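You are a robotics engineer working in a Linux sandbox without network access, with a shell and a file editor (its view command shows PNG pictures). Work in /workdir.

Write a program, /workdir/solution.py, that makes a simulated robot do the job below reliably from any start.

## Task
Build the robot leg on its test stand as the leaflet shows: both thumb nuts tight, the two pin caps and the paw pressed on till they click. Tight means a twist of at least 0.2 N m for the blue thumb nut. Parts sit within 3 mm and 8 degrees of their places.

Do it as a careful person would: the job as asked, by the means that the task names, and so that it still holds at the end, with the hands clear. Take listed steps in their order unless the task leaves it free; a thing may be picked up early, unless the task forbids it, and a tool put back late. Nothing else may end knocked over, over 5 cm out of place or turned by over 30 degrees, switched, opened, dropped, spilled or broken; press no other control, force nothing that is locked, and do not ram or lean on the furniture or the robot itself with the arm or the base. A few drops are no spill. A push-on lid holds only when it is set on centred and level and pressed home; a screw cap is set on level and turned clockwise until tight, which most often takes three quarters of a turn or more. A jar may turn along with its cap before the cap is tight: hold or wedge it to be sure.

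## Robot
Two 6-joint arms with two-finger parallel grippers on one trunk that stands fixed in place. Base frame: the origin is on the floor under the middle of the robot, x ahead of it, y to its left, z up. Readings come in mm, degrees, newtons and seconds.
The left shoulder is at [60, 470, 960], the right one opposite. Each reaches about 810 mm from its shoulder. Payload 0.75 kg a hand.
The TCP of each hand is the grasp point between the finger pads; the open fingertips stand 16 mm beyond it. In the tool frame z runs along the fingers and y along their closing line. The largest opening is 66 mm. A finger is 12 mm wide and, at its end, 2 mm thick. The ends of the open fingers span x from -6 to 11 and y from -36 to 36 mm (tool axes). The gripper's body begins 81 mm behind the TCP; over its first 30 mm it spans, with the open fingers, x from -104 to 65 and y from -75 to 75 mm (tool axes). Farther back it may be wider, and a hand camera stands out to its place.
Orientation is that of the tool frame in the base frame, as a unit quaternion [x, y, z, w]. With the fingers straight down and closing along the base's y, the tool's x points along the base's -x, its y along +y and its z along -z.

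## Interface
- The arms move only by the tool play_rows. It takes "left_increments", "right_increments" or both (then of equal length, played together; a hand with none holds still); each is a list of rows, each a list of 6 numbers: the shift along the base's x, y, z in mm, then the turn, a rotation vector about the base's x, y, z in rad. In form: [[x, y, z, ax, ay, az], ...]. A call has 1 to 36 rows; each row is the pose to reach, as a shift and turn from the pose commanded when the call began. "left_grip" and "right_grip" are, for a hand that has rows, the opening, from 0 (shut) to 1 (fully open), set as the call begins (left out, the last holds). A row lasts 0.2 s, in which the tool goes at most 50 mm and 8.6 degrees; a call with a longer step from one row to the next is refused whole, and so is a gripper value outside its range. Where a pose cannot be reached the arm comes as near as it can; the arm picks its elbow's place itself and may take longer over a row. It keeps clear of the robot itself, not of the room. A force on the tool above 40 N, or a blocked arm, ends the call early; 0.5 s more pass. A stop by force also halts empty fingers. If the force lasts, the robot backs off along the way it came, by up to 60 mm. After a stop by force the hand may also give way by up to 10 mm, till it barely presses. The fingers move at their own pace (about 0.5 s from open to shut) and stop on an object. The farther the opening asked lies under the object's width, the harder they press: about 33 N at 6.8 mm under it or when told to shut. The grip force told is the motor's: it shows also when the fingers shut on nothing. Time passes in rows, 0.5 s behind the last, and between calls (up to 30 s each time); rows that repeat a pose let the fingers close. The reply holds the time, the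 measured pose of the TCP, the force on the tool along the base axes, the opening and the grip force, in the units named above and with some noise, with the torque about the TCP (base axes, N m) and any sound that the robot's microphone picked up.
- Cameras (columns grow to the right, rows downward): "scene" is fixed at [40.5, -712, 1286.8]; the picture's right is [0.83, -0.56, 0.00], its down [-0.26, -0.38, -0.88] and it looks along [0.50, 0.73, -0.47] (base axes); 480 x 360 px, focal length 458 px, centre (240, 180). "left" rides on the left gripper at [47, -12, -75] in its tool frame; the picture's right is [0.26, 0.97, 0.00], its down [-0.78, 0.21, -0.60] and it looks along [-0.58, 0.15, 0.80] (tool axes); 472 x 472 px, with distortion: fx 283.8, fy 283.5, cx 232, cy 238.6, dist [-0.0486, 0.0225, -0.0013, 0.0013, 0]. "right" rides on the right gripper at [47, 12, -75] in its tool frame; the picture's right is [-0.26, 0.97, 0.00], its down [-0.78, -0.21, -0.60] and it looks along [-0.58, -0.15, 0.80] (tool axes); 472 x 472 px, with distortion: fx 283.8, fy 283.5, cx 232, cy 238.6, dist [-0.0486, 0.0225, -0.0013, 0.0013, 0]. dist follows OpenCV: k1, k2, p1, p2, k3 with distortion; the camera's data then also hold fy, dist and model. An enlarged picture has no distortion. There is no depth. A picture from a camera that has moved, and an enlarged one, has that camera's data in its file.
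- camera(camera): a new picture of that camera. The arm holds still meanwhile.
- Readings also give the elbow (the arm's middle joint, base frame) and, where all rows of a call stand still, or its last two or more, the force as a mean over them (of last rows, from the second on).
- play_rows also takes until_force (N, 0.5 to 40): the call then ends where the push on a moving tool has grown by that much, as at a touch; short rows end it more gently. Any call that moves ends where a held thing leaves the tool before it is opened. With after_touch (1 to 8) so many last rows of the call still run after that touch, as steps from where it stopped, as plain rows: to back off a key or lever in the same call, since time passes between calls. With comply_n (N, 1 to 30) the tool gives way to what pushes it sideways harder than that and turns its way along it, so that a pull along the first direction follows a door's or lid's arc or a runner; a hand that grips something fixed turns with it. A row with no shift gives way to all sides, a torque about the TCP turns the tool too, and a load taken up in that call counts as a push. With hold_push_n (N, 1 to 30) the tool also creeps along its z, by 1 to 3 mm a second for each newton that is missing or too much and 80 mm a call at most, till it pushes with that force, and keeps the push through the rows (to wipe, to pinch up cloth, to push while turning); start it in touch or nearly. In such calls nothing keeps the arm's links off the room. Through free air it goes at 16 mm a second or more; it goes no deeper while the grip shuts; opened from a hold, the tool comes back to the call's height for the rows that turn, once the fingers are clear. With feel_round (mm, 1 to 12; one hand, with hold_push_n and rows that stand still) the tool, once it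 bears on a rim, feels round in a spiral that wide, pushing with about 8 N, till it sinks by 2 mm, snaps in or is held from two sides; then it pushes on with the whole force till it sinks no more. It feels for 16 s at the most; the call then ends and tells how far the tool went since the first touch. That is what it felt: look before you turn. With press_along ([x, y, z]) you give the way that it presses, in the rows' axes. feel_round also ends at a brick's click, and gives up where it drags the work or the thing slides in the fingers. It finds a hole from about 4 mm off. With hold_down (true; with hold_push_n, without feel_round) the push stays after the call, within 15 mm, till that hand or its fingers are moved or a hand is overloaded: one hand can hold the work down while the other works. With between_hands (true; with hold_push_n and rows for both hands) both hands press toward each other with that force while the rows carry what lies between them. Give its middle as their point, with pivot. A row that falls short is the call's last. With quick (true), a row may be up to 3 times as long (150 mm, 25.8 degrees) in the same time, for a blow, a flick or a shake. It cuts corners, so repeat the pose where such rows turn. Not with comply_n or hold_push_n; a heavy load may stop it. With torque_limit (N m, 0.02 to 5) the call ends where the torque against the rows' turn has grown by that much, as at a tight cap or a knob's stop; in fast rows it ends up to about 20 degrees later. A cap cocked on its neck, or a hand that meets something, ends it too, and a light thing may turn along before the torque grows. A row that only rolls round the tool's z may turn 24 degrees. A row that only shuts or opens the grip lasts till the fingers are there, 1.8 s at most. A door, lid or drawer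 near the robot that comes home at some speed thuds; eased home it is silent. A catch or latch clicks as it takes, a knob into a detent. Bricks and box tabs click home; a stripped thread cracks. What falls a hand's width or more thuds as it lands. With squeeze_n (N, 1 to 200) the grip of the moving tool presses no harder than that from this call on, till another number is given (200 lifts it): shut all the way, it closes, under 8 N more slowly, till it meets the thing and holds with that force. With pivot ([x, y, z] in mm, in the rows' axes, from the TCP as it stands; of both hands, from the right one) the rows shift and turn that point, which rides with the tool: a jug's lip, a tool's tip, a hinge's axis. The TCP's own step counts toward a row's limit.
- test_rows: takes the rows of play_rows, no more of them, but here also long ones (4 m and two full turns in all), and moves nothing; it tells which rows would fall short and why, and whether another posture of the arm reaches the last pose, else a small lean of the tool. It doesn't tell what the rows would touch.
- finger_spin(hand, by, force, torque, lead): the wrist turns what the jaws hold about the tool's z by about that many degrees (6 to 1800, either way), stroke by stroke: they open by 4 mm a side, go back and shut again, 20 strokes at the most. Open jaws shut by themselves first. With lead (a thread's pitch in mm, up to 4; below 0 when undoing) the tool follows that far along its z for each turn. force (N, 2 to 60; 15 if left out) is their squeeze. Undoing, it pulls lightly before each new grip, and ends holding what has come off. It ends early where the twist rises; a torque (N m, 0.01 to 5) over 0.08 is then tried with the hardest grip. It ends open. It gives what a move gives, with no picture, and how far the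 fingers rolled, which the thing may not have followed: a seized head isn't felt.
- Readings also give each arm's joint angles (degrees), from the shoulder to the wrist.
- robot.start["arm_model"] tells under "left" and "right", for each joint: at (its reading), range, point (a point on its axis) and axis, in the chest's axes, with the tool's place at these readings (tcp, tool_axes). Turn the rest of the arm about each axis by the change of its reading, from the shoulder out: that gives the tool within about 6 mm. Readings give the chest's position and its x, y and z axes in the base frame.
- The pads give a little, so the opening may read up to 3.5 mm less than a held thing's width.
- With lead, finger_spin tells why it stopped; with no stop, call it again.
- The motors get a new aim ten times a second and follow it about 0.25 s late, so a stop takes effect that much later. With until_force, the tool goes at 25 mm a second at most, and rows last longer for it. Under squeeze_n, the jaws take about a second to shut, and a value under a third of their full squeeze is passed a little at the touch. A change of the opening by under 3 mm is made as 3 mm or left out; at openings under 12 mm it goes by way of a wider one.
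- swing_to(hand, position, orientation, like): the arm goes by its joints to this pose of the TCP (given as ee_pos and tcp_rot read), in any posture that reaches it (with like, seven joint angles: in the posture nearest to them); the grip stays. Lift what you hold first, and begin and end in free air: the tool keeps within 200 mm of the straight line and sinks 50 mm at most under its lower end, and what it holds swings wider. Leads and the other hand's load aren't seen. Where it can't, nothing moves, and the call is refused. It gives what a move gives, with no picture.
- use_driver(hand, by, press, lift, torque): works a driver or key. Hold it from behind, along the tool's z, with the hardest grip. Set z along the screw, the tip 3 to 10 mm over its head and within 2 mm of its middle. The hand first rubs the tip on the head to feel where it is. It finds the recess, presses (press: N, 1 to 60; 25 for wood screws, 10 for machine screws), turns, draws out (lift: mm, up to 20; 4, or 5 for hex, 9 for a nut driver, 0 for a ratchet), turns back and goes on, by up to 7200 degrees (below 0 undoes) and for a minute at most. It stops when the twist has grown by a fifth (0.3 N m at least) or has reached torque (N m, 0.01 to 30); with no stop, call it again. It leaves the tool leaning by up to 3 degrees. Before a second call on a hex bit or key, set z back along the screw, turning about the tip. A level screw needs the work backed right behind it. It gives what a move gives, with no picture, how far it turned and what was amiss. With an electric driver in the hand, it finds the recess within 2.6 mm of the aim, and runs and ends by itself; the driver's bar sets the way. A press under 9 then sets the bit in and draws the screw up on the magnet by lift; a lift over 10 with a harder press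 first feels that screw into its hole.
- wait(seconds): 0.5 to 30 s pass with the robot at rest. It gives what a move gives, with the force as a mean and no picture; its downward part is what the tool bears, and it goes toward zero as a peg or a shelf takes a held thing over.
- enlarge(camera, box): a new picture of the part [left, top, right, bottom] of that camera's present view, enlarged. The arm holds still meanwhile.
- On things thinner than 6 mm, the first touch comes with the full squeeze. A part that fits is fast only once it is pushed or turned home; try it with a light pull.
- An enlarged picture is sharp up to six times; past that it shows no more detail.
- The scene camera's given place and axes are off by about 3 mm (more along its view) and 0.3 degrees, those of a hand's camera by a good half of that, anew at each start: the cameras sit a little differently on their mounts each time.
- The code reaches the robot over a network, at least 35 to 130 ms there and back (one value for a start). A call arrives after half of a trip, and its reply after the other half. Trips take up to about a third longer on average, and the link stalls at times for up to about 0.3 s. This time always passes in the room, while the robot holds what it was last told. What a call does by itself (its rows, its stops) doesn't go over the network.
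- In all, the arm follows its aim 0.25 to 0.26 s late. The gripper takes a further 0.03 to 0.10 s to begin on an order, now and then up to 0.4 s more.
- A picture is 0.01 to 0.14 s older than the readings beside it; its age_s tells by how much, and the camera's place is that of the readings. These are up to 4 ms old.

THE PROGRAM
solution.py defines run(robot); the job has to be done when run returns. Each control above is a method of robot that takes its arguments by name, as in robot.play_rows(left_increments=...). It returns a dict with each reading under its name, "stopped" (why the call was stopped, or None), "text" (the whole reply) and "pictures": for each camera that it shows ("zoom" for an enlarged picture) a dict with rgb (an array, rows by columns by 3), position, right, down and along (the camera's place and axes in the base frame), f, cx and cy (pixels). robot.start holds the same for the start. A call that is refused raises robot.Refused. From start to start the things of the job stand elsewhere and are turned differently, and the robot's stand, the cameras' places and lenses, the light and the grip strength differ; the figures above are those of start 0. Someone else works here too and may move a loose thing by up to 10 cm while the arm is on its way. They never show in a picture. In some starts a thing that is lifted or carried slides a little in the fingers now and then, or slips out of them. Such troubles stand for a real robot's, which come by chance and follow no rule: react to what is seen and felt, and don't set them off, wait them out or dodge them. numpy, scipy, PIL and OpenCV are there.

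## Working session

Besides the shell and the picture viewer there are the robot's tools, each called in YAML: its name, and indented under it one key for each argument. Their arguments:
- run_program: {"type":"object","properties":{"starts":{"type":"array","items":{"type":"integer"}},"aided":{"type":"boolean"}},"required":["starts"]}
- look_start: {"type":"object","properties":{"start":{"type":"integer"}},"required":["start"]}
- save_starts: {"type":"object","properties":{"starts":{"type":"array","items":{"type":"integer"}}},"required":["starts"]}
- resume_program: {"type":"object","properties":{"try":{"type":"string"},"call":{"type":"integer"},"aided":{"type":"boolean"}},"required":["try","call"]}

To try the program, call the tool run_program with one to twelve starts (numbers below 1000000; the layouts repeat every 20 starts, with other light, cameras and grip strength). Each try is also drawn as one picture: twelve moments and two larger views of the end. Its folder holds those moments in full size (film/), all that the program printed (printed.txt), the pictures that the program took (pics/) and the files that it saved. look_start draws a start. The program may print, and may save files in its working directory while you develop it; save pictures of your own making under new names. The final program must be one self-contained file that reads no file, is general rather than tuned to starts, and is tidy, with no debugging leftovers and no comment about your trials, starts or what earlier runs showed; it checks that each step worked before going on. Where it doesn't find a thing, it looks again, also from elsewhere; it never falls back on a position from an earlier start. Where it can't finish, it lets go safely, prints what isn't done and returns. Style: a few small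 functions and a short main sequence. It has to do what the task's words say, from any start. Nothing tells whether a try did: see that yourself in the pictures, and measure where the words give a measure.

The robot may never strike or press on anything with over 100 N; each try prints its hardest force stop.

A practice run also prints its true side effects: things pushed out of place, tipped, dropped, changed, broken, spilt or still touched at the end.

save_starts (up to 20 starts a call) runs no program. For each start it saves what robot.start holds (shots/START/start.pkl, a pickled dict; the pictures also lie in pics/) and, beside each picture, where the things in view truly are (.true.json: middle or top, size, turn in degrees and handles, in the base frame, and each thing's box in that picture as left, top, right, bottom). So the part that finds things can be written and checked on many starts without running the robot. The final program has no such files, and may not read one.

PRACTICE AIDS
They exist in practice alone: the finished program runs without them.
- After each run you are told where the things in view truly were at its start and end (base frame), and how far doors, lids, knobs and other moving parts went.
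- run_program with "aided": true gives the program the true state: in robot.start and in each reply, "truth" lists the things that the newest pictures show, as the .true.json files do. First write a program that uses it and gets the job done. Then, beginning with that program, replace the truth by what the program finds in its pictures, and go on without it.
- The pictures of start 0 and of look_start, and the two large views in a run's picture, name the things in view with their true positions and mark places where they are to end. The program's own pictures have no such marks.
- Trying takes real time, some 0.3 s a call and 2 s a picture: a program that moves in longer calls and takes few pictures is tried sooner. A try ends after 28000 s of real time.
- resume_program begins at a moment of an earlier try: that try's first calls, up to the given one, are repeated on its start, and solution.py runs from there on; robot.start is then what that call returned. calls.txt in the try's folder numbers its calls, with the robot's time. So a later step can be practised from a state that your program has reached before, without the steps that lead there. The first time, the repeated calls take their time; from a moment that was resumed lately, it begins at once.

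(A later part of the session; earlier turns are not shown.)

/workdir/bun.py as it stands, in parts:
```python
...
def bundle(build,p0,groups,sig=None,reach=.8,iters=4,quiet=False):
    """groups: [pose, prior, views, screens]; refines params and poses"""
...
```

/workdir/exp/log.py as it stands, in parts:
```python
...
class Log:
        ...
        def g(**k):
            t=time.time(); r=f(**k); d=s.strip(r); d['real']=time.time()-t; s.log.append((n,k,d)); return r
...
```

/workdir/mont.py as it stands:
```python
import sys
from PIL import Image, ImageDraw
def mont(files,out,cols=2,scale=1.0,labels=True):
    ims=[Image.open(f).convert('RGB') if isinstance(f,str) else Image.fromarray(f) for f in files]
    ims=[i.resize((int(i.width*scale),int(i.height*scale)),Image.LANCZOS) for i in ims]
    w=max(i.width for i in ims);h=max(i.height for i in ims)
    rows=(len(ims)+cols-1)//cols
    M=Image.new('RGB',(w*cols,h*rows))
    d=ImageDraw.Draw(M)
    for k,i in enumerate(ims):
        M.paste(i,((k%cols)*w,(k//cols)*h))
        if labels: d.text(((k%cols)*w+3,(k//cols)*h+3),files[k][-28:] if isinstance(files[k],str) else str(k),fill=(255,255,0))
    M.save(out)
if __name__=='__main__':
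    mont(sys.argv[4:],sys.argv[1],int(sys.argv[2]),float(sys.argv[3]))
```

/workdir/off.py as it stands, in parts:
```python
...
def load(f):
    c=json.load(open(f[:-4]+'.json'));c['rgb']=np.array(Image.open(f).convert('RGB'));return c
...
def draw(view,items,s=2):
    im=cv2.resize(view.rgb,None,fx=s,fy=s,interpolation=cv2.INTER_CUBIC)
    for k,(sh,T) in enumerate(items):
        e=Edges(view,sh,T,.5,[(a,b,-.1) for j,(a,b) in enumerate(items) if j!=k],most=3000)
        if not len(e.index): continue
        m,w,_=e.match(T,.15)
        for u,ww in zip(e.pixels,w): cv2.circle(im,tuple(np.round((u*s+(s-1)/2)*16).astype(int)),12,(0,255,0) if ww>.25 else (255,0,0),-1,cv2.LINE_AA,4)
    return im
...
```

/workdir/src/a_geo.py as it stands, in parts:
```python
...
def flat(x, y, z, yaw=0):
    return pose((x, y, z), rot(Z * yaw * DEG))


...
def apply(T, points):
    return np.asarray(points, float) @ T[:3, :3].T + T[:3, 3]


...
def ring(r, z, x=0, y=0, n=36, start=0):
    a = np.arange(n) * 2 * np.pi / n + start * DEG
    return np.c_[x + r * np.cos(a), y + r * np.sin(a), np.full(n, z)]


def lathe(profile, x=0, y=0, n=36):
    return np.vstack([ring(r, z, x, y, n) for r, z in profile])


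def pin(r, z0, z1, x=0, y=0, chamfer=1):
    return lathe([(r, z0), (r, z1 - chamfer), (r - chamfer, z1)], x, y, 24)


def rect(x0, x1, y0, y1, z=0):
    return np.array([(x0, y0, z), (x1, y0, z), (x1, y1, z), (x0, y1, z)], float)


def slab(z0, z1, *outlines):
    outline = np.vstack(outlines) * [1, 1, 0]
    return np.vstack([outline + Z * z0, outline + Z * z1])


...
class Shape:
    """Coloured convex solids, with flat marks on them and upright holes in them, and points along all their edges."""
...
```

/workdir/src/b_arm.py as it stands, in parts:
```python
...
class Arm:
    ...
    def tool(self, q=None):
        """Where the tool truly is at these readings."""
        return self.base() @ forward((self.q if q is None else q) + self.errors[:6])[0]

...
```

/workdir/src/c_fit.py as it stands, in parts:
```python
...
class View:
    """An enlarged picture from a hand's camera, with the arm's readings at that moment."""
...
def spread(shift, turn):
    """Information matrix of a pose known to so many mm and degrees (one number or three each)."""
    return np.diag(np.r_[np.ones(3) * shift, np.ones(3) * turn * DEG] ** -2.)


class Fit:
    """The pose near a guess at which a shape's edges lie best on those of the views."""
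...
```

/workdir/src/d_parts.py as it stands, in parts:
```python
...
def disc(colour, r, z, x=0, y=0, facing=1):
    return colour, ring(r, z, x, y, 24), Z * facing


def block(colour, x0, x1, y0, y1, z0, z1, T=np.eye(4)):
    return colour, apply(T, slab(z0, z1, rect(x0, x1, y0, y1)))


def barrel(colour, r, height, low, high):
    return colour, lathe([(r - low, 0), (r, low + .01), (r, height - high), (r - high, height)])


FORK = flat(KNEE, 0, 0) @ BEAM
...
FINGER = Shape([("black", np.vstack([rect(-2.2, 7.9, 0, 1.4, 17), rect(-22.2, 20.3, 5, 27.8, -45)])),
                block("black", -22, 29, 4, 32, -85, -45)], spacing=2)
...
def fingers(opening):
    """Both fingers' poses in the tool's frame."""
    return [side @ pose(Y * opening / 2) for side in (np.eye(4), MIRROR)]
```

```bash
cd /workdir && cat exp/log.py exp/e13.py exp/e14.py off.py bun.py mk sh
```

```text
import pickle, time
np.set_printoptions(precision=2, suppress=True, linewidth=200)
OUT = open('out.txt', 'w')
def log(*a): print(*a, file=OUT, flush=True)
class Log:
    def __init__(s,robot):
        s.base=0; s.r=robot; s.start=robot.start; s.Refused=robot.Refused; s.log=[('start',{},s.strip(robot.start))]
    def strip(s,r):
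        d=dict(r)
        if d.get('pictures'): d['pictures']={k:{a:b for a,b in v.items() if a!='rgb'} for k,v in d['pictures'].items()}
        return d
    def __getattr__(s,n):
        f=getattr(s.r,n)
        def g(**k):
            t=time.time(); r=f(**k); d=s.strip(r); d['real']=time.time()-t; s.log.append((n,k,d)); return r
        return g
    def save(s): pickle.dump(s.log,open('log.pkl','wb'))
def down(yaw,tilt=0): return rot([0,0,yaw*DEG])@rot([0,-tilt*DEG,0])@np.diag([-1.,1,-1])
def truthpose(t):
    n=t['name'].split()[-1];sh=STAND if n=='stand' else KINDS[n].shape;R=rot(Z*t['yaw']*DEG);return pose(np.array(t['centre'])-R@sh.middle,R)
_Fit=Fit.__init__;NF=[0];KEEP=True
def _fit(s,shape,guess,views,prior,reach=4.,screens=(),finest=.15,anchor=None):
    _Fit(s,shape,guess,views,prior,reach,screens,finest,anchor)
    if finest<.3:
        v=views[-1];im=v.rgb.copy();e=Edges(v,shape,s.T,.5,screens,most=300)
        if len(e.index):
            for u,w in zip(e.pixels,e.match(s.T,.15)[1]): cv2.circle(im,tuple(np.round(u*16).astype(int)),14,(0,255,0) if w>.25 else (255,0,0),-1,cv2.LINE_AA,4)
        NF[0]+=1;cv2.imwrite(f'fit{NF[0]:03d}.jpg',im[...,::-1]);print(f'#{NF[0]}',end='',file=OUT)
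        if KEEP: pickle.dump(([k for k,x in globals().items() if x is shape][0],s.T,[{**{k:getattr(v,k) for k in('T','f','centre','size','q','opening','tool')},'jpg':cv2.imencode('.png',v.rgb)[1],'side':v.arm.side,'green':v.arm.green,'screens':[([k for k,x in globals().items() if x is a][0],b,c) for a,b,c in [*v.screens,*screens]]} for v in views]),open(f'fit{NF[0]:03d}.pkl','wb'))
Fit.__init__=_fit
def dump(cell,robot,k,extra=None):
    st=dict(k=k,call=len(robot.log)-1+robot.base,extra=extra,arms=[{a:b for a,b in x.__dict__.items() if a!='robot'} for x in cell.arms],parked=[cell.arms.index(a) for a in cell.parked],
      things=[{**{a:b for a,b in t.__dict__.items() if a not in('shape','kind')},'shape':[n for n,x in globals().items() if x is t.shape][0]} for t in cell.things],built={n:cell.things.index(t) for n,t in cell.built.items()})
    pickle.dump(st,open(f'state{k}.pkl','wb'));log('STATE',k,'call',st['call'])
def restore(robot,f):
    st=pickle.load(open(f,'rb'));cell=Cell.__new__(Cell);cell.arms=[];cell.things=[];robot.base=st['call']
    for d in st['arms']: a=Arm.__new__(Arm);a.__dict__.update(d);a.robot=robot;cell.arms.append(a)
    for d in st['things']:
        t=Thing(d['name'],None);t.__dict__.update(d);t.shape=globals()[d['shape']];t.kind=KINDS.get(t.name);cell.things.append(t)
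    cell.stand=cell.things[0];cell.boards=cell.things[1:3];cell.parked={cell.arms[i] for i in st['parked']};cell.built={n:cell.things[i] for n,i in st['built'].items()}
    return cell,st
def truths(robot):
    out=[]
    for n,k,r in robot.log[::-1]:
        for t in r.get('truth') or []:
            if not any(t['name']==u['name'] and (t['name'].split()[-1] not in('bearing','cap','nut','spacer') or norm(np.subtract(t['centre'],u['centre']))<8) for u in out): out.append(t)
    return out
def heard(arm): return {k:v for k,v in arm.reply.items() if 'sound' in k or 'heard' in k}, ('click' in arm.reply['text'])
def insert(cell,arm,part,step):
    tool,rise=cell.hold_at(arm,part,cell.stand.T@step.place,6)
    goal,pts=aim(cell,arm,part,step,tool)
    for k in range(3):
        tool=goal@part.grip
        if step.name in('cap','paw','nut'):
            ok=slide_in(arm,tool,step.entry,pts) 
            if step.name=='nut': return
            for F in (3,6,10,15,20,25,30):
                arm.bear(raised(tool,arm.tool()[2,3]-tool[2,3]),F,rows=2);log('  press',F,gap(arm.tool(),tool)/[1,1,1,DEG,DEG,DEG],arm.reply[arm.side+'_mean force'],heard(arm),arm.reply['stopped'])
                if heard(arm)[1]: log(arm.reply['text'][-200:]);break
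            arm.bear(arm.tool(),0,rows=2);break
        if slide_in(arm,tool,step.entry,pts): 
            arm.move(raised(tool,rise-1),pace=4,learn=False);log(f'  down {rise:.1f}',gap(arm.tool(),tool)[:3]);break
        arm.move(raised(tool,step.entry+12),pace=5);cell.measure_in_hand(arm,part,4)
    else: raise Trouble('no entry')
    cell.let_go(arm,part);part.T=goal;arm.grip(66)
    fit=cell.measure(part,[arm.look(apply(goal,part.shape.corners*1.3))],(1,1,2),(1,1,2),4)
    if abs(fit.T[2,3]-goal[2,3])>3: raise Trouble('not down')
    part.place=inv(cell.stand.T)@goal
    part.place=step.place@min(part.kind.twins,key=lambda S:norm(step.place@S-part.place))
    part.T=pose(fit.T[:3,3]*[1,1,0]+goal[:3,3]*Z,rot(Z*gap(fit.T,goal)[5])@goal[:3,:3])
def run(robot):
    robot=Log(robot)
    try:
        cell=Cell(robot);cell.survey();tr=truths(robot)
        G=cell.stand.T@inv(truthpose([t for t in tr if 'stand' in t['name']][0]));G[2,3]=0
        for t in tr:
            n=t['name'].split()[-1]
            if n in KINDS: p=Thing(n,KINDS[n].shape,G@truthpose(t));p.kind=KINDS[n];cell.things.append(p)
        cell.built={'stand':cell.stand};cell.stand.place=np.eye(4)
        for k,step in enumerate(LEAFLET_STEPS[:13]):
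            dump(cell,robot,k)
            part=[p for p in cell.things if p.name==step.name and not hasattr(p,'place')][0];goal=cell.stand.T@step.place
            for _ in range(3):
                arm,tool,width,T=cell.route(part,goal,6);log(' ',arm.side);cell.pick(arm,part,tool,width)
                if T is goal: break
                cell.put_down(arm,part,T)
            insert(cell,arm,part,step);cell.built[step.name]=part
        dump(cell,robot,99)
    except Trouble as e: print(step.name,e)
    finally: robot.save()
def run(robot):
    robot=Log(robot);rng=np.random.default_rng(1)
    try:
        cell=Cell(robot);cell.survey();tr=truths(robot)
        G=cell.stand.T@inv(truthpose([t for t in tr if 'stand' in t['name']][0]));G[2,3]=0
        for t in tr:
            n=t['name'].split()[-1]
            if n in KINDS: p=Thing(n,KINDS[n].shape,G@truthpose(t));p.kind=KINDS[n];p.tilt=t['tilt'];cell.things.append(p)
        jobs=[(cell.stand,x,40) for x in((0,0,62),(107,0,62),(50,10,50),(160,10,50),(230,-50,45),(60,-60,10))];seen=set()
        for p in cell.things[4:]:
            if p.tilt>3 or p.name in seen: continue
            seen.add(p.name)
            jobs+=[(p,x,r) for x,r in {'frame':[((0,0,8),25),((42,0,4),32),((107,0,8),25),((167,0,18),25)],'rod':[((0,0,3),15),((115,0,3),15)],'cover':[((0,0,3),18),((107,0,3),18),((167,0,3),18)],'shin':[((-3,8,15),30),((*FOOT,15),22),((38,-32,8),35)]}.get(p.name,[(p.shape.middle,p.shape.radius)])]
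        out=[];ground=cell.ground();finger=SKIN+Y*33;hand=np.vstack([finger,finger*[1,-1,1],PALM.probes])
        for th,x,r in jobs:
            P=apply(th.T,x);A=min(cell.arms,key=lambda a:norm(P-a.shoulder[:3,3]));n=0
            for _ in range(300):
                T=viewing(A,P,rng.uniform(115,170),rng.uniform(-160,160),rng.uniform(-42,42,2))
                if not np.isfinite(strain(A,T)) or ground.depths(T,hand,[10])[0]>-12 or T[2,2]>-.6: continue
                cell.travel(A,T);A.grip(66,2);v=A.look(P+r*np.vstack([np.eye(3),-np.eye(3)])*1.1)
                out.append((th.name,cell.things.index(th),{k:getattr(v,k) for k in('T','f','centre','size','q','opening','tool')},cv2.imencode('.png',v.rgb)[1],A.side));n+=1
                if n==(3 if th.shape.radius>50 else 6): break
        cell.built={};dump(cell,robot,0);pickle.dump(out,open('close.pkl','wb'))
    finally: robot.save()
import glob,json,pickle,time,sys
from PIL import Image
from ls import pics
from mont import mont
exec(''.join(open(f).read() for f in sorted(glob.glob('/workdir/src/*.py'))))
np.set_printoptions(precision=2,suppress=True,linewidth=200)
def load(f):
    c=json.load(open(f[:-4]+'.json'));c['rgb']=np.array(Image.open(f).convert('RGB'));return c
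SH=dict(stand=STAND,frame=FRAME,rod=ROD,cover=COVER,shin=SHIN,servo=SERVO,crank=CRANK,bearing=BEARING,spacer=SPACER,cap=CAP,nut=NUT,paw=PAW)
def truthpose(t):
    sh=SH[t['name'].split()[-1]];R=rot(Z*t['yaw']*DEG);return pose(np.array(t['centre'])-R@sh.middle,R)
def draw(view,items,s=2):
    im=cv2.resize(view.rgb,None,fx=s,fy=s,interpolation=cv2.INTER_CUBIC)
    for k,(sh,T) in enumerate(items):
        e=Edges(view,sh,T,.5,[(a,b,-.1) for j,(a,b) in enumerate(items) if j!=k],most=3000)
        if not len(e.index): continue
        m,w,_=e.match(T,.15)
        for u,ww in zip(e.pixels,w): cv2.circle(im,tuple(np.round((u*s+(s-1)/2)*16).astype(int)),12,(0,255,0) if ww>.25 else (255,0,0),-1,cv2.LINE_AA,4)
    return im
def replay(d):
    log=pickle.load(open(d+'/log.pkl','rb'))
    class Rb: start=log[0][2]
    arms={s:Arm(Rb,s) for s in('left','right')};views=[]
    for f,(n,k,r) in pics(d):
        a=arms[k['camera']];a.note(r['last']);v=View(load(f),a);v.file=f;v.box=k['box'];views.append(v)
    return log,arms,views
def survey(d,full=True):
    log,arms,views=replay(d);E,L=pickle.load(open(d+'/cal.pkl','rb'))
    big=[v for v in views if v.box[2]-v.box[0]>400]
    for a,e in zip(arms.values(),E): a.errors=e;a.green=board_green([v for v in big if v.arm is a])
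    for v in views: v.place()
    return log,arms,big if full else views,L
def ortho(views,T,x0,x1,y0,y1,res):
    ys,xs=np.mgrid[y1:y0:-res,x0:x1:res];P=apply(T,np.stack([xs,ys,0*xs],-1));L=[]
    for v in views:
        u=v.project(P)[0].astype('f4');im=cv2.remap(v.rgb,u,None,cv2.INTER_LINEAR).astype('f4');m=cv2.remap((colour_map(v)>=0).astype('u1'),u,None,cv2.INTER_NEAREST);im[m==0]=np.nan;L.append(im)
    import warnings;warnings.simplefilter('ignore')
    return np.nan_to_num(np.nanmedian(L,0)).astype('u1')
from off import *
def bundle(build,p0,groups,sig=None,reach=.8,iters=4,quiet=False):
    """groups: [pose, prior, views, screens]; refines params and poses"""
    names=list(p0);p=np.array([p0[k] for k in names],float);n=len(p);s0=np.array([(sig or {}).get(k,1.) for k in names])
    anchors=[g[0].copy() for g in groups]
    for it in range(iters):
        sh=build(**dict(zip(names,p)));dV=[(build(**dict(zip(names,p+1e-3*e))).vertices-sh.vertices)/1e-3 for e in np.eye(n)];dV=np.stack(dV,-1)
        H=np.diag(s0**-2.);b=H@(np.array([p0[k] for k in names])-p);sc=[]
        for g,an in zip(groups,anchors):
            fit=Fit(sh,g[0],g[2],g[1],reach*2,g[3],anchor=an);g[0]=T=fit.T;sc.append(fit.score)
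            if fit.score<.3: continue
            A=np.zeros((6+n,6+n));A[:6,:6]=g[1];c=np.r_[g[1]@gap(an,T),np.zeros(n)]
            for v in g[2]:
                e=Edges(v,sh,T,reach,g[3]);tol=reach*.3
                if not len(e.index): continue
                m,w,S=e.match(T,tol);d=dV[sh.ends[e.index,0]]*(1-sh.share[e.index])[...,None]+dV[sh.ends[e.index,1]]*sh.share[e.index][...,None]
                Jm=np.c_[S,np.einsum('ij,ijk->ik',S[:,:3]@T[:3,:3],d)];w=w/np.maximum(tol,1.5/e.scale)**2/2;A+=Jm.T*w@Jm;c+=Jm.T*w@m
            K=A[6:,:6]@inv(A[:6,:6]);H+=A[6:,6:]-K@A[:6,6:];b+=c[6:]-K@c[:6]
        p=p+np.linalg.solve(H,b)*1.3
    sd=np.sqrt(np.diag(inv(H)));print(len(groups),'score',np.mean(sc).round(2),' '.join(f'{k}={v:.2f}({s:.2f})' for k,v,s in zip(names,p,sd)))
    return dict(zip(names,p))
#!/bin/sh
cat src/*.py exp/log.py exp/$1.py > solution.py; python -c "import ast;ast.parse(open('solution.py').read())"
#!/bin/sh
# sh run from to
sed -n "/^STATE $2 /,/^STATE $3 /p" runs/$1*/out.txt | sed 's/  */ /g; s/\[ /[/g; s/ \]/]/g; s/ None//g' | cut -c1-${4:-150}
```

```bash
cd /workdir && cat > clo.py <<'EOF'
from bun import *
def closeups(d):
    st=pickle.load(open(d+'/state0.pkl','rb'));out=[]
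    for name,k,f,png,side in pickle.load(open(d+'/close.pkl','rb')):
        v=View.__new__(View);v.__dict__.update(f);v.rgb=cv2.imdecode(png,1);v.blurred={};v.colours=None
        class A: green=[a for a in st['arms'] if a['side']==side][0]['green']
        v.arm=A;v.screens=[(FINGER,v.tool@T,1.5) for T in fingers(v.opening)];v.name=name;v.k=k;v.guess=st['things'][k]['T'];v.things=st['things'];out.append(v)
    return out
V=closeups('runs/018_start27')+closeups('runs/018_start30')
def of(n): return [v for v in V if v.name==n]
def sheet(vs,f,cols=6,px=330):
    ims=[cv2.resize(x if isinstance(x,np.ndarray) else x.rgb,(px,px),interpolation=cv2.INTER_AREA) for x in vs]
    while len(ims)%cols: ims.append(ims[0]*0)
    cv2.imwrite(f,np.vstack([np.hstack(ims[i:i+cols]) for i in range(0,len(ims),cols)])[...,::-1])
EOF
python -c "
from clo import *
import collections;print(collections.Counter(v.name for v in V), V[0].size)
sheet(of('stand')[:3]+of('servo')[:3]+of('servo')[6:8]+of('frame')[3:6]+of('frame')[9:10],'v/a.png',4,400)"
```

```text
Counter({'stand': 36, 'frame': 24, 'shin': 18, 'cover': 18, 'servo': 12, 'crank': 12, 'bearing': 12, 'rod': 12, 'spacer': 12, 'cap': 12, 'nut': 12, 'paw': 12}) [472 472]
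```

View /workdir/v/a.png

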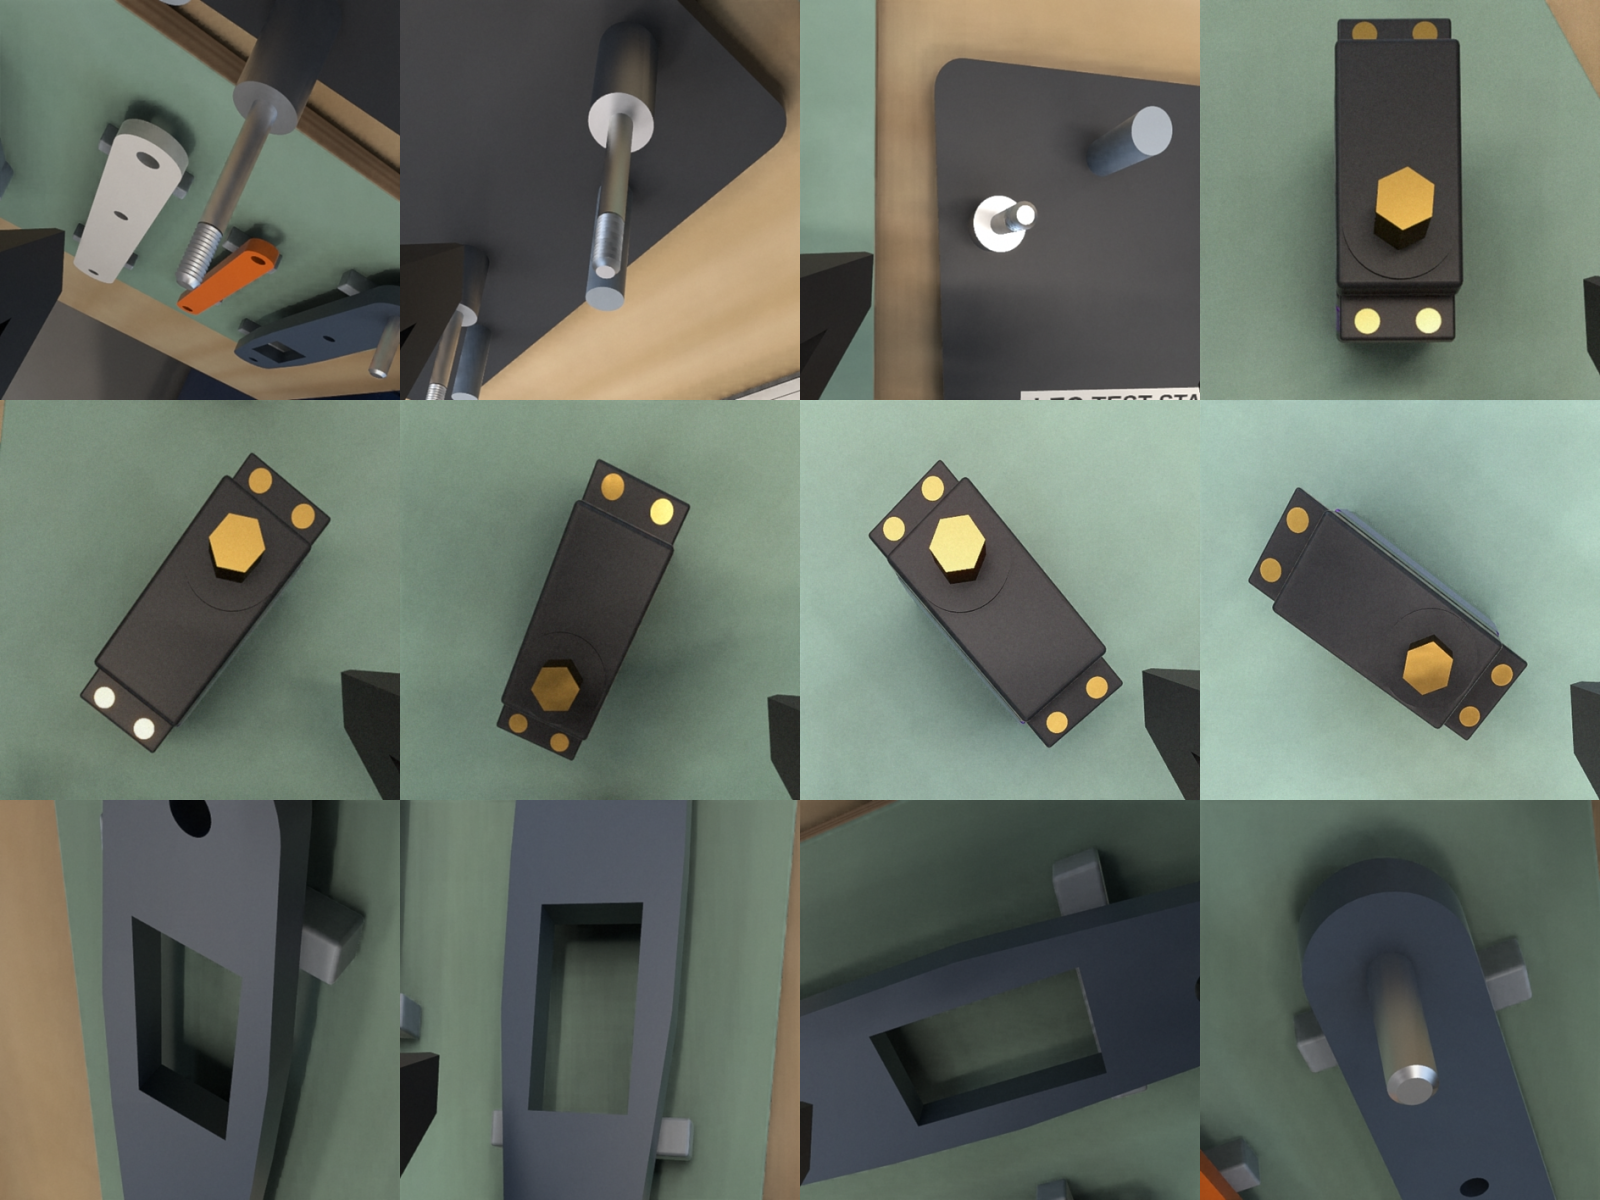

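```bash
cd /workdir && cat > t_dim.py <<'EOF'
from clo import *
def groups(name,sh,others=False):
    G=[]
    for run in (V[:len(V)//2],V[len(V)//2:]):
        vs=[v for v in run if v.name==name]
        if not vs: continue
        T=Fit(sh,vs[0].guess,vs,spread((3,3,1),(.2,.2,3)),4).T
        T=Fit(sh,T,vs,spread((3,3,1),(.2,.2,3)),2).T
        print(name,'z',T[2,3].round(2),end=' ')
        G+=[[T.copy(),spread((.6,.6,.4),(.2,.2,.3)),[v],()] for v in vs]
    return G
def hole(r,z0,z1,x=0,y=0,n=24): return ring(r,0,x,y,n),z0,z1
B={}
def stand(zp=10,rp=8,zs=38,rs=2.9,zt=84,ch=1.2,mid=107,rq=6,x1=40.17,y1=25.38,z1=55,x2=155.17,y2=25.38,z2=48,rt=2.9):
    return Shape([("black", slab(0, zp, *[ring(10, 0, x, y) for x in (-8, 252) for y in (-75, 41)])),
               *[(None, slab(zp, zs, ring(rp, 0, x))) for x in (0, mid)],
               *[(None, lathe([(rs,zs),(rt,zt-ch),(rt-ch,zt)],x,0,24)) for x in (0, mid)],
               ("grey", slab(zp, z1, ring(rq, 0, x1,y1))),("grey", slab(zp, z2, ring(rq, 0, x2,y2))),
               block("grey", 67.2, 108.6, -13.3, 13.3, zp, 48, FORK),
               *[block("grey", 67.2, 79, 9 * s, 13.3 * s, 48, 55, FORK) for s in (1, -1)]],
              [("white", rect(12, 112, -73.7, -60.5, zp), Z)], spacing=1)
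def frame(h=8,r0=14,r1=14,k=167,xa=41,xb=72.6,w=17.5,rp=3.9,zp=33.5,ch=1,rh=3.15,mid=107,p0=21.7,p1=62.3,pw=10.3):
    return Shape([("slate", slab(0, h, ring(r0, 0), ring(r1, 0, k), rect(xa, xb, -w, w))),(None, pin(rp, h, zp, k,0,ch))],(),
              [hole(rh,0,h),hole(rh,0,h,mid),(rect(p0,p1,-pw,pw),0,h)], spacing=1)
def rod(h=6,r=7,L=115,rh=3.18): return Shape([("orange", slab(0, h, ring(r, 0), ring(r, 0, L)))],(),[hole(rh,0,h,x) for x in (0,L)])
def cover(h=6,r=12.5,k=167,mid=107,rh=3.15,rk=4.1): return Shape([("white", slab(0, h, ring(r, 0), ring(r, 0, k)))],(),[hole(a,0,h,x) for a,x in ((rh,0),(rh,mid),(rk,k))])
def shin(h=15,R=16,rb=12.4,rl=7,lx=-11.83,ly=25.38,w0=13.1,x1=55,w=8.3,L=100,rf=11,r1=2.95,z1=28,r2=3.95,z2=25,rh=11.2,ang=-40,c1=1,c2=1):
    BEAM=flat(0,0,0,ang);F=apply(BEAM,(L,0,0))[:2]
    return Shape([("grey", slab(0, h, ring(R, 0))), ("grey", slab(0, h, ring(rb, 0), ring(rl, 0, lx,ly))),
              ("grey", apply(BEAM, slab(0, h, rect(0, .1, -w0, w0), rect(x1-.1, x1, -w, w)))),
              block("grey", x1-1, L, -w, w, 0, h, BEAM), ("grey", slab(0, h, ring(rf, 0, *F))),
              (None, pin(r1, h, z1, lx,ly,c1)), (None, pin(r2, h, z2, *F,c2))],(),[hole(rh,0,h,n=36)])
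def servo(a=19.7,b=9.9,h=34,ta=26.5,tb=9.2,t0=27,t1=29.6,rx=4.62,sx=10,zs=44,rd=2.13,dx=24,dy=5,l0=5.7,l1=27):
    return Shape([block("black", -a,a,-b,b, 0, h), block("black", -ta,ta,-tb,tb,t0,t1),("brass", slab(h, zs, ring(rx, 0, sx, n=6)))],
              [*[disc("brass", rd, t1, dx * s, dy * t) for s in (1, -1) for t in (1, -1)]])
def crank(h=8,R=9.5,r=7,lx=-11.83,ly=25.38,rp=2.95,zp=21,ch=1,rx=4.8): return Shape([("orange", slab(0, h, ring(R, 0), ring(r, 0, lx,ly))), (None, pin(rp, h, zp, lx,ly,ch))],(),[hole(rx,0,h,n=6)])
def bearing(R=11,h=7,c=.6,r1=9.2,r2=6.05,r3=4): return Shape([barrel(None,R,h,c,c)],[disc("blue",r1,h),disc(None,r2,h)],[hole(r3,0,h)])
def spacer(R=7.55,h=20,c=.7,r=3.25): return Shape([barrel(None,R,h,c,c)],(),[hole(r,0,h)])
def cap(R=8,h=10.5,c=1.4,c2=1.4): return Shape([("white",lathe([(R,0),(R,h-c),(R-c2,h)]))])
def nut(R=12.9,z0=5.5,z1=14,h=14.9,r=11.9,rc=6.7,rh=3.3): return Shape([("blue", lathe([(R, z0), (R, z1), (r, h)])), ("brass", slab(0, z0, ring(rc, 0)))],[disc(None, rh, h)])
def paw(r0=15.9,R=16,z1=13.2,r=13,h=17.6): return Shape([("black", lathe([(r0, 0), (R, z1), (r, h)]))])
import inspect
if __name__=='__main__':
  for n in sys.argv[1:]:
    f=globals()[n];p0={k:v.default for k,v in inspect.signature(f).parameters.items()}
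    G=groups(n,f());p=bundle(f,p0,G);B[n]=p
    sheet([draw(g[2][0],[(f(**p),g[0])],1) for g in G[:12:2]],f'v/d_{n}.png',6,400)
EOF
(python t_dim.py stand frame rod cover shin > /tmp/o1 2>&1 & python t_dim.py servo crank bearing spacer cap nut paw > /tmp/o2 2>&1; wait); cat /tmp/o1 /tmp/o2
```

```text
stand z 739.27 stand z 739.78 36 score 0.63 zp=10.25(0.06) rp=8.07(0.02) zs=38.27(0.09) rs=2.98(0.03) zt=84.29(0.12) ch=1.03(0.04) mid=107.06(0.07) rq=6.05(0.01) x1=40.26(0.05) y1=25.39(0.04) z1=55.30(0.10) x2=155.21(0.09) y2=25.34(0.05) z2=48.36(0.13) rt=3.04(0.03)
frame z 759.2 frame z 758.98 24 score 0.59 h=8.01(0.03) r0=14.08(0.03) r1=14.10(0.03) k=167.12(0.19) xa=41.65(0.35) xb=72.31(0.67) w=17.57(0.02) rp=3.95(0.02) zp=33.87(0.10) ch=1.22(0.04) rh=3.35(0.02) mid=107.11(0.16) p0=21.73(0.05) p1=62.49(0.08) pw=10.34(0.02)
rod z 759.13 rod z 758.65 12 score 0.71 h=6.03(0.07) r=7.04(0.02) L=115.23(0.25) rh=3.36(0.02)
cover z 759.68 cover z 759.22 18 score 0.8 h=6.03(0.04) r=12.54(0.02) k=167.14(0.25) mid=106.87(0.24) rh=3.35(0.02) rk=4.35(0.02)
shin z 751.48 shin z 751.12 18 score 0.56 h=14.91(0.08) R=16.06(0.03) rb=12.14(0.07) rl=7.04(0.03) lx=-11.79(0.05) ly=25.39(0.06) w0=13.09(0.03) x1=54.97(0.25) w=8.26(0.02) L=99.86(0.16) rf=11.07(0.02) r1=3.04(0.03) z1=27.95(0.13) r2=4.04(0.02) z2=24.94(0.11) rh=11.13(0.03) ang=-40.10(0.08) c1=1.01(0.04) c2=1.01(0.04)
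servo z 751.87 servo z 752.8 12 score 0.51 a=19.75(0.03) b=9.88(0.02) h=34.33(0.09) ta=26.67(0.04) tb=9.32(0.03) t0=27.26(0.11) t1=29.70(0.09) rx=4.61(0.02) sx=10.04(0.04) zs=43.61(0.10) rd=2.07(0.01) dx=23.88(0.03) dy=4.97(0.02) l0=5.70(1.00) l1=27.00(1.00)
crank z 751.8 crank z 751.67 12 score 0.65 h=7.97(0.05) R=9.54(0.02) r=7.02(0.02) lx=-11.83(0.05) ly=25.37(0.04) rp=3.03(0.02) zp=20.87(0.06) ch=1.01(0.03) rx=4.82(0.02)
bearing z 739.59 bearing z 740.67 12 score 0.66 R=11.05(0.02) h=6.96(0.07) c=0.70(0.02) r1=9.32(0.02) r2=5.99(0.02) r3=4.09(0.02)
spacer z 751.68 spacer z 752.49 12 score 0.58 R=7.51(0.01) h=19.93(0.08) c=0.69(0.02) r=3.30(0.03)
cap z 753.4 cap z 752.03 12 score 0.53 R=8.03(0.02) h=10.41(0.10) c=1.55(0.07) c2=1.52(0.02)
nut z 751.6 nut z 741.73 12 score 0.35 R=12.88(0.03) z0=5.43(0.25) z1=13.83(0.23) h=14.77(0.23) r=12.18(0.03) rc=6.74(0.31) rh=3.22(0.06)
paw z 752.15 paw z 752.73 12 score 0.61 r0=15.92(0.03) R=16.00(0.02) z1=13.28(0.07) r=13.00(0.02) h=17.32(0.06)
```

```bash
cd /workdir && python mont.py v/a.png 1 0.66 v/d_stand.png v/d_servo.png v/d_nut.png v/d_cap.png v/d_paw.png
```

```text
(no output)
```

View /workdir/v/a.png

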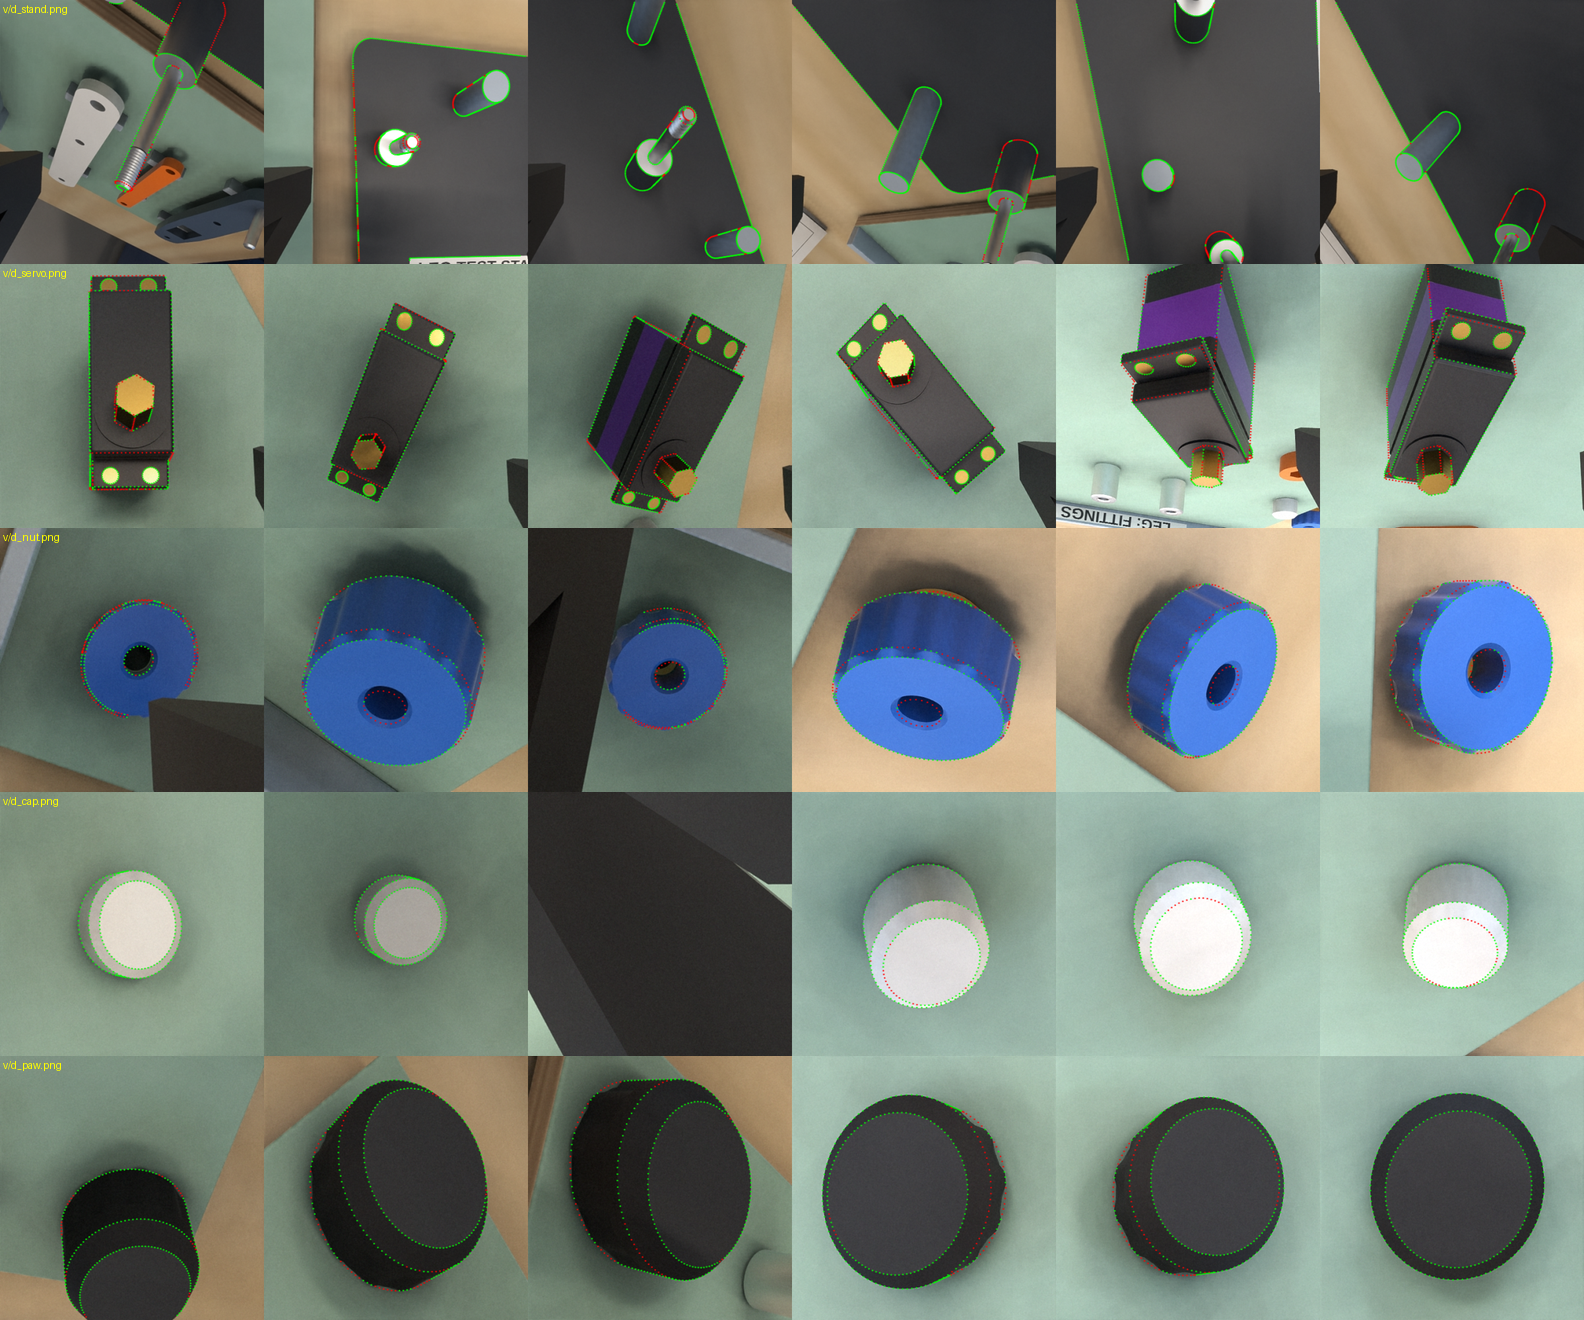

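```bash
cd /workdir && cat > t_dim2.py <<'EOF'
from t_dim import *
def servo(a=19.75,b=9.88,h=34.3,ta=26.67,tb=9.32,t0=27.1,t1=29.7,rx=4.61,sx=10,zs=44,rd=2.07,dx=23.9,dy=5,l0=5.7,l1=27,rb=9.3,zb=35.8,la=20,lb=10,ph=0):
    return Shape([block("black", -a,a,-b,b, 0, h), block("black", -ta,ta,-tb,tb,t0,t1),("black",slab(h,zb,ring(rb,0,sx))),("brass", slab(zb, zs, ring(rx, 0, sx, n=6,start=ph)))],
              [*[disc("brass", rd, t1, dx * s, dy * t) for s in (1, -1) for t in (1, -1)],
               *[("purple", rect(-a, a, l0, l1, lb * s)[:, [0, 2, 1]], s * Y) for s in (1, -1)],
               *[("purple", rect(-b, b, l0, l1, la * s)[:, [2, 0, 1]], s * X) for s in (1, -1)]])
def nut(R=12.6,z0=5.5,h=15,r=12.1,rc=6.7,rh=3.3,rk=4.1,zk=14.2): return Shape([("blue", lathe([(R, z0), (r, h)])), ("brass", slab(0, z0, ring(rc, 0)))],[disc(None, rk, h)],[hole(rh,0,zk)])
for n in sys.argv[1:]:
    f=globals()[n];p0={k:v.default for k,v in inspect.signature(f).parameters.items()}
    G=groups(n,f());p=bundle(f,p0,G,dict(ph=10));B[n]=p
    sheet([draw(g[2][0],[(f(**p),g[0])],2) for g in [G[i] for i in (0,4,9)]],f'v/d_{n}.png',3,600)
EOF
python t_dim2.py servo nut;  python mont.py v/a.png 1 0.85 v/d_servo.png v/d_nut.png
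```

```text
servo z 751.58 servo z 752.87 12 score 0.47 a=19.77(0.03) b=9.89(0.02) h=34.32(0.10) ta=26.71(0.04) tb=9.34(0.03) t0=27.24(0.12) t1=29.67(0.09) rx=4.66(0.02) sx=10.02(0.03) zs=43.64(0.11) rd=2.07(0.02) dx=23.92(0.04) dy=4.98(0.03) l0=5.99(0.26) l1=26.88(0.13) rb=9.27(0.03) zb=35.73(0.11) la=19.78(0.06) lb=9.88(0.03) ph=-5.02(0.63)
nut z 751.65 nut z 741.57 12 score 0.48 R=12.70(0.04) z0=5.25(0.24) h=14.83(0.22) r=12.23(0.02) rc=7.28(0.27) rh=3.30(1.00) rk=4.18(0.02) zk=14.20(1.00)
```

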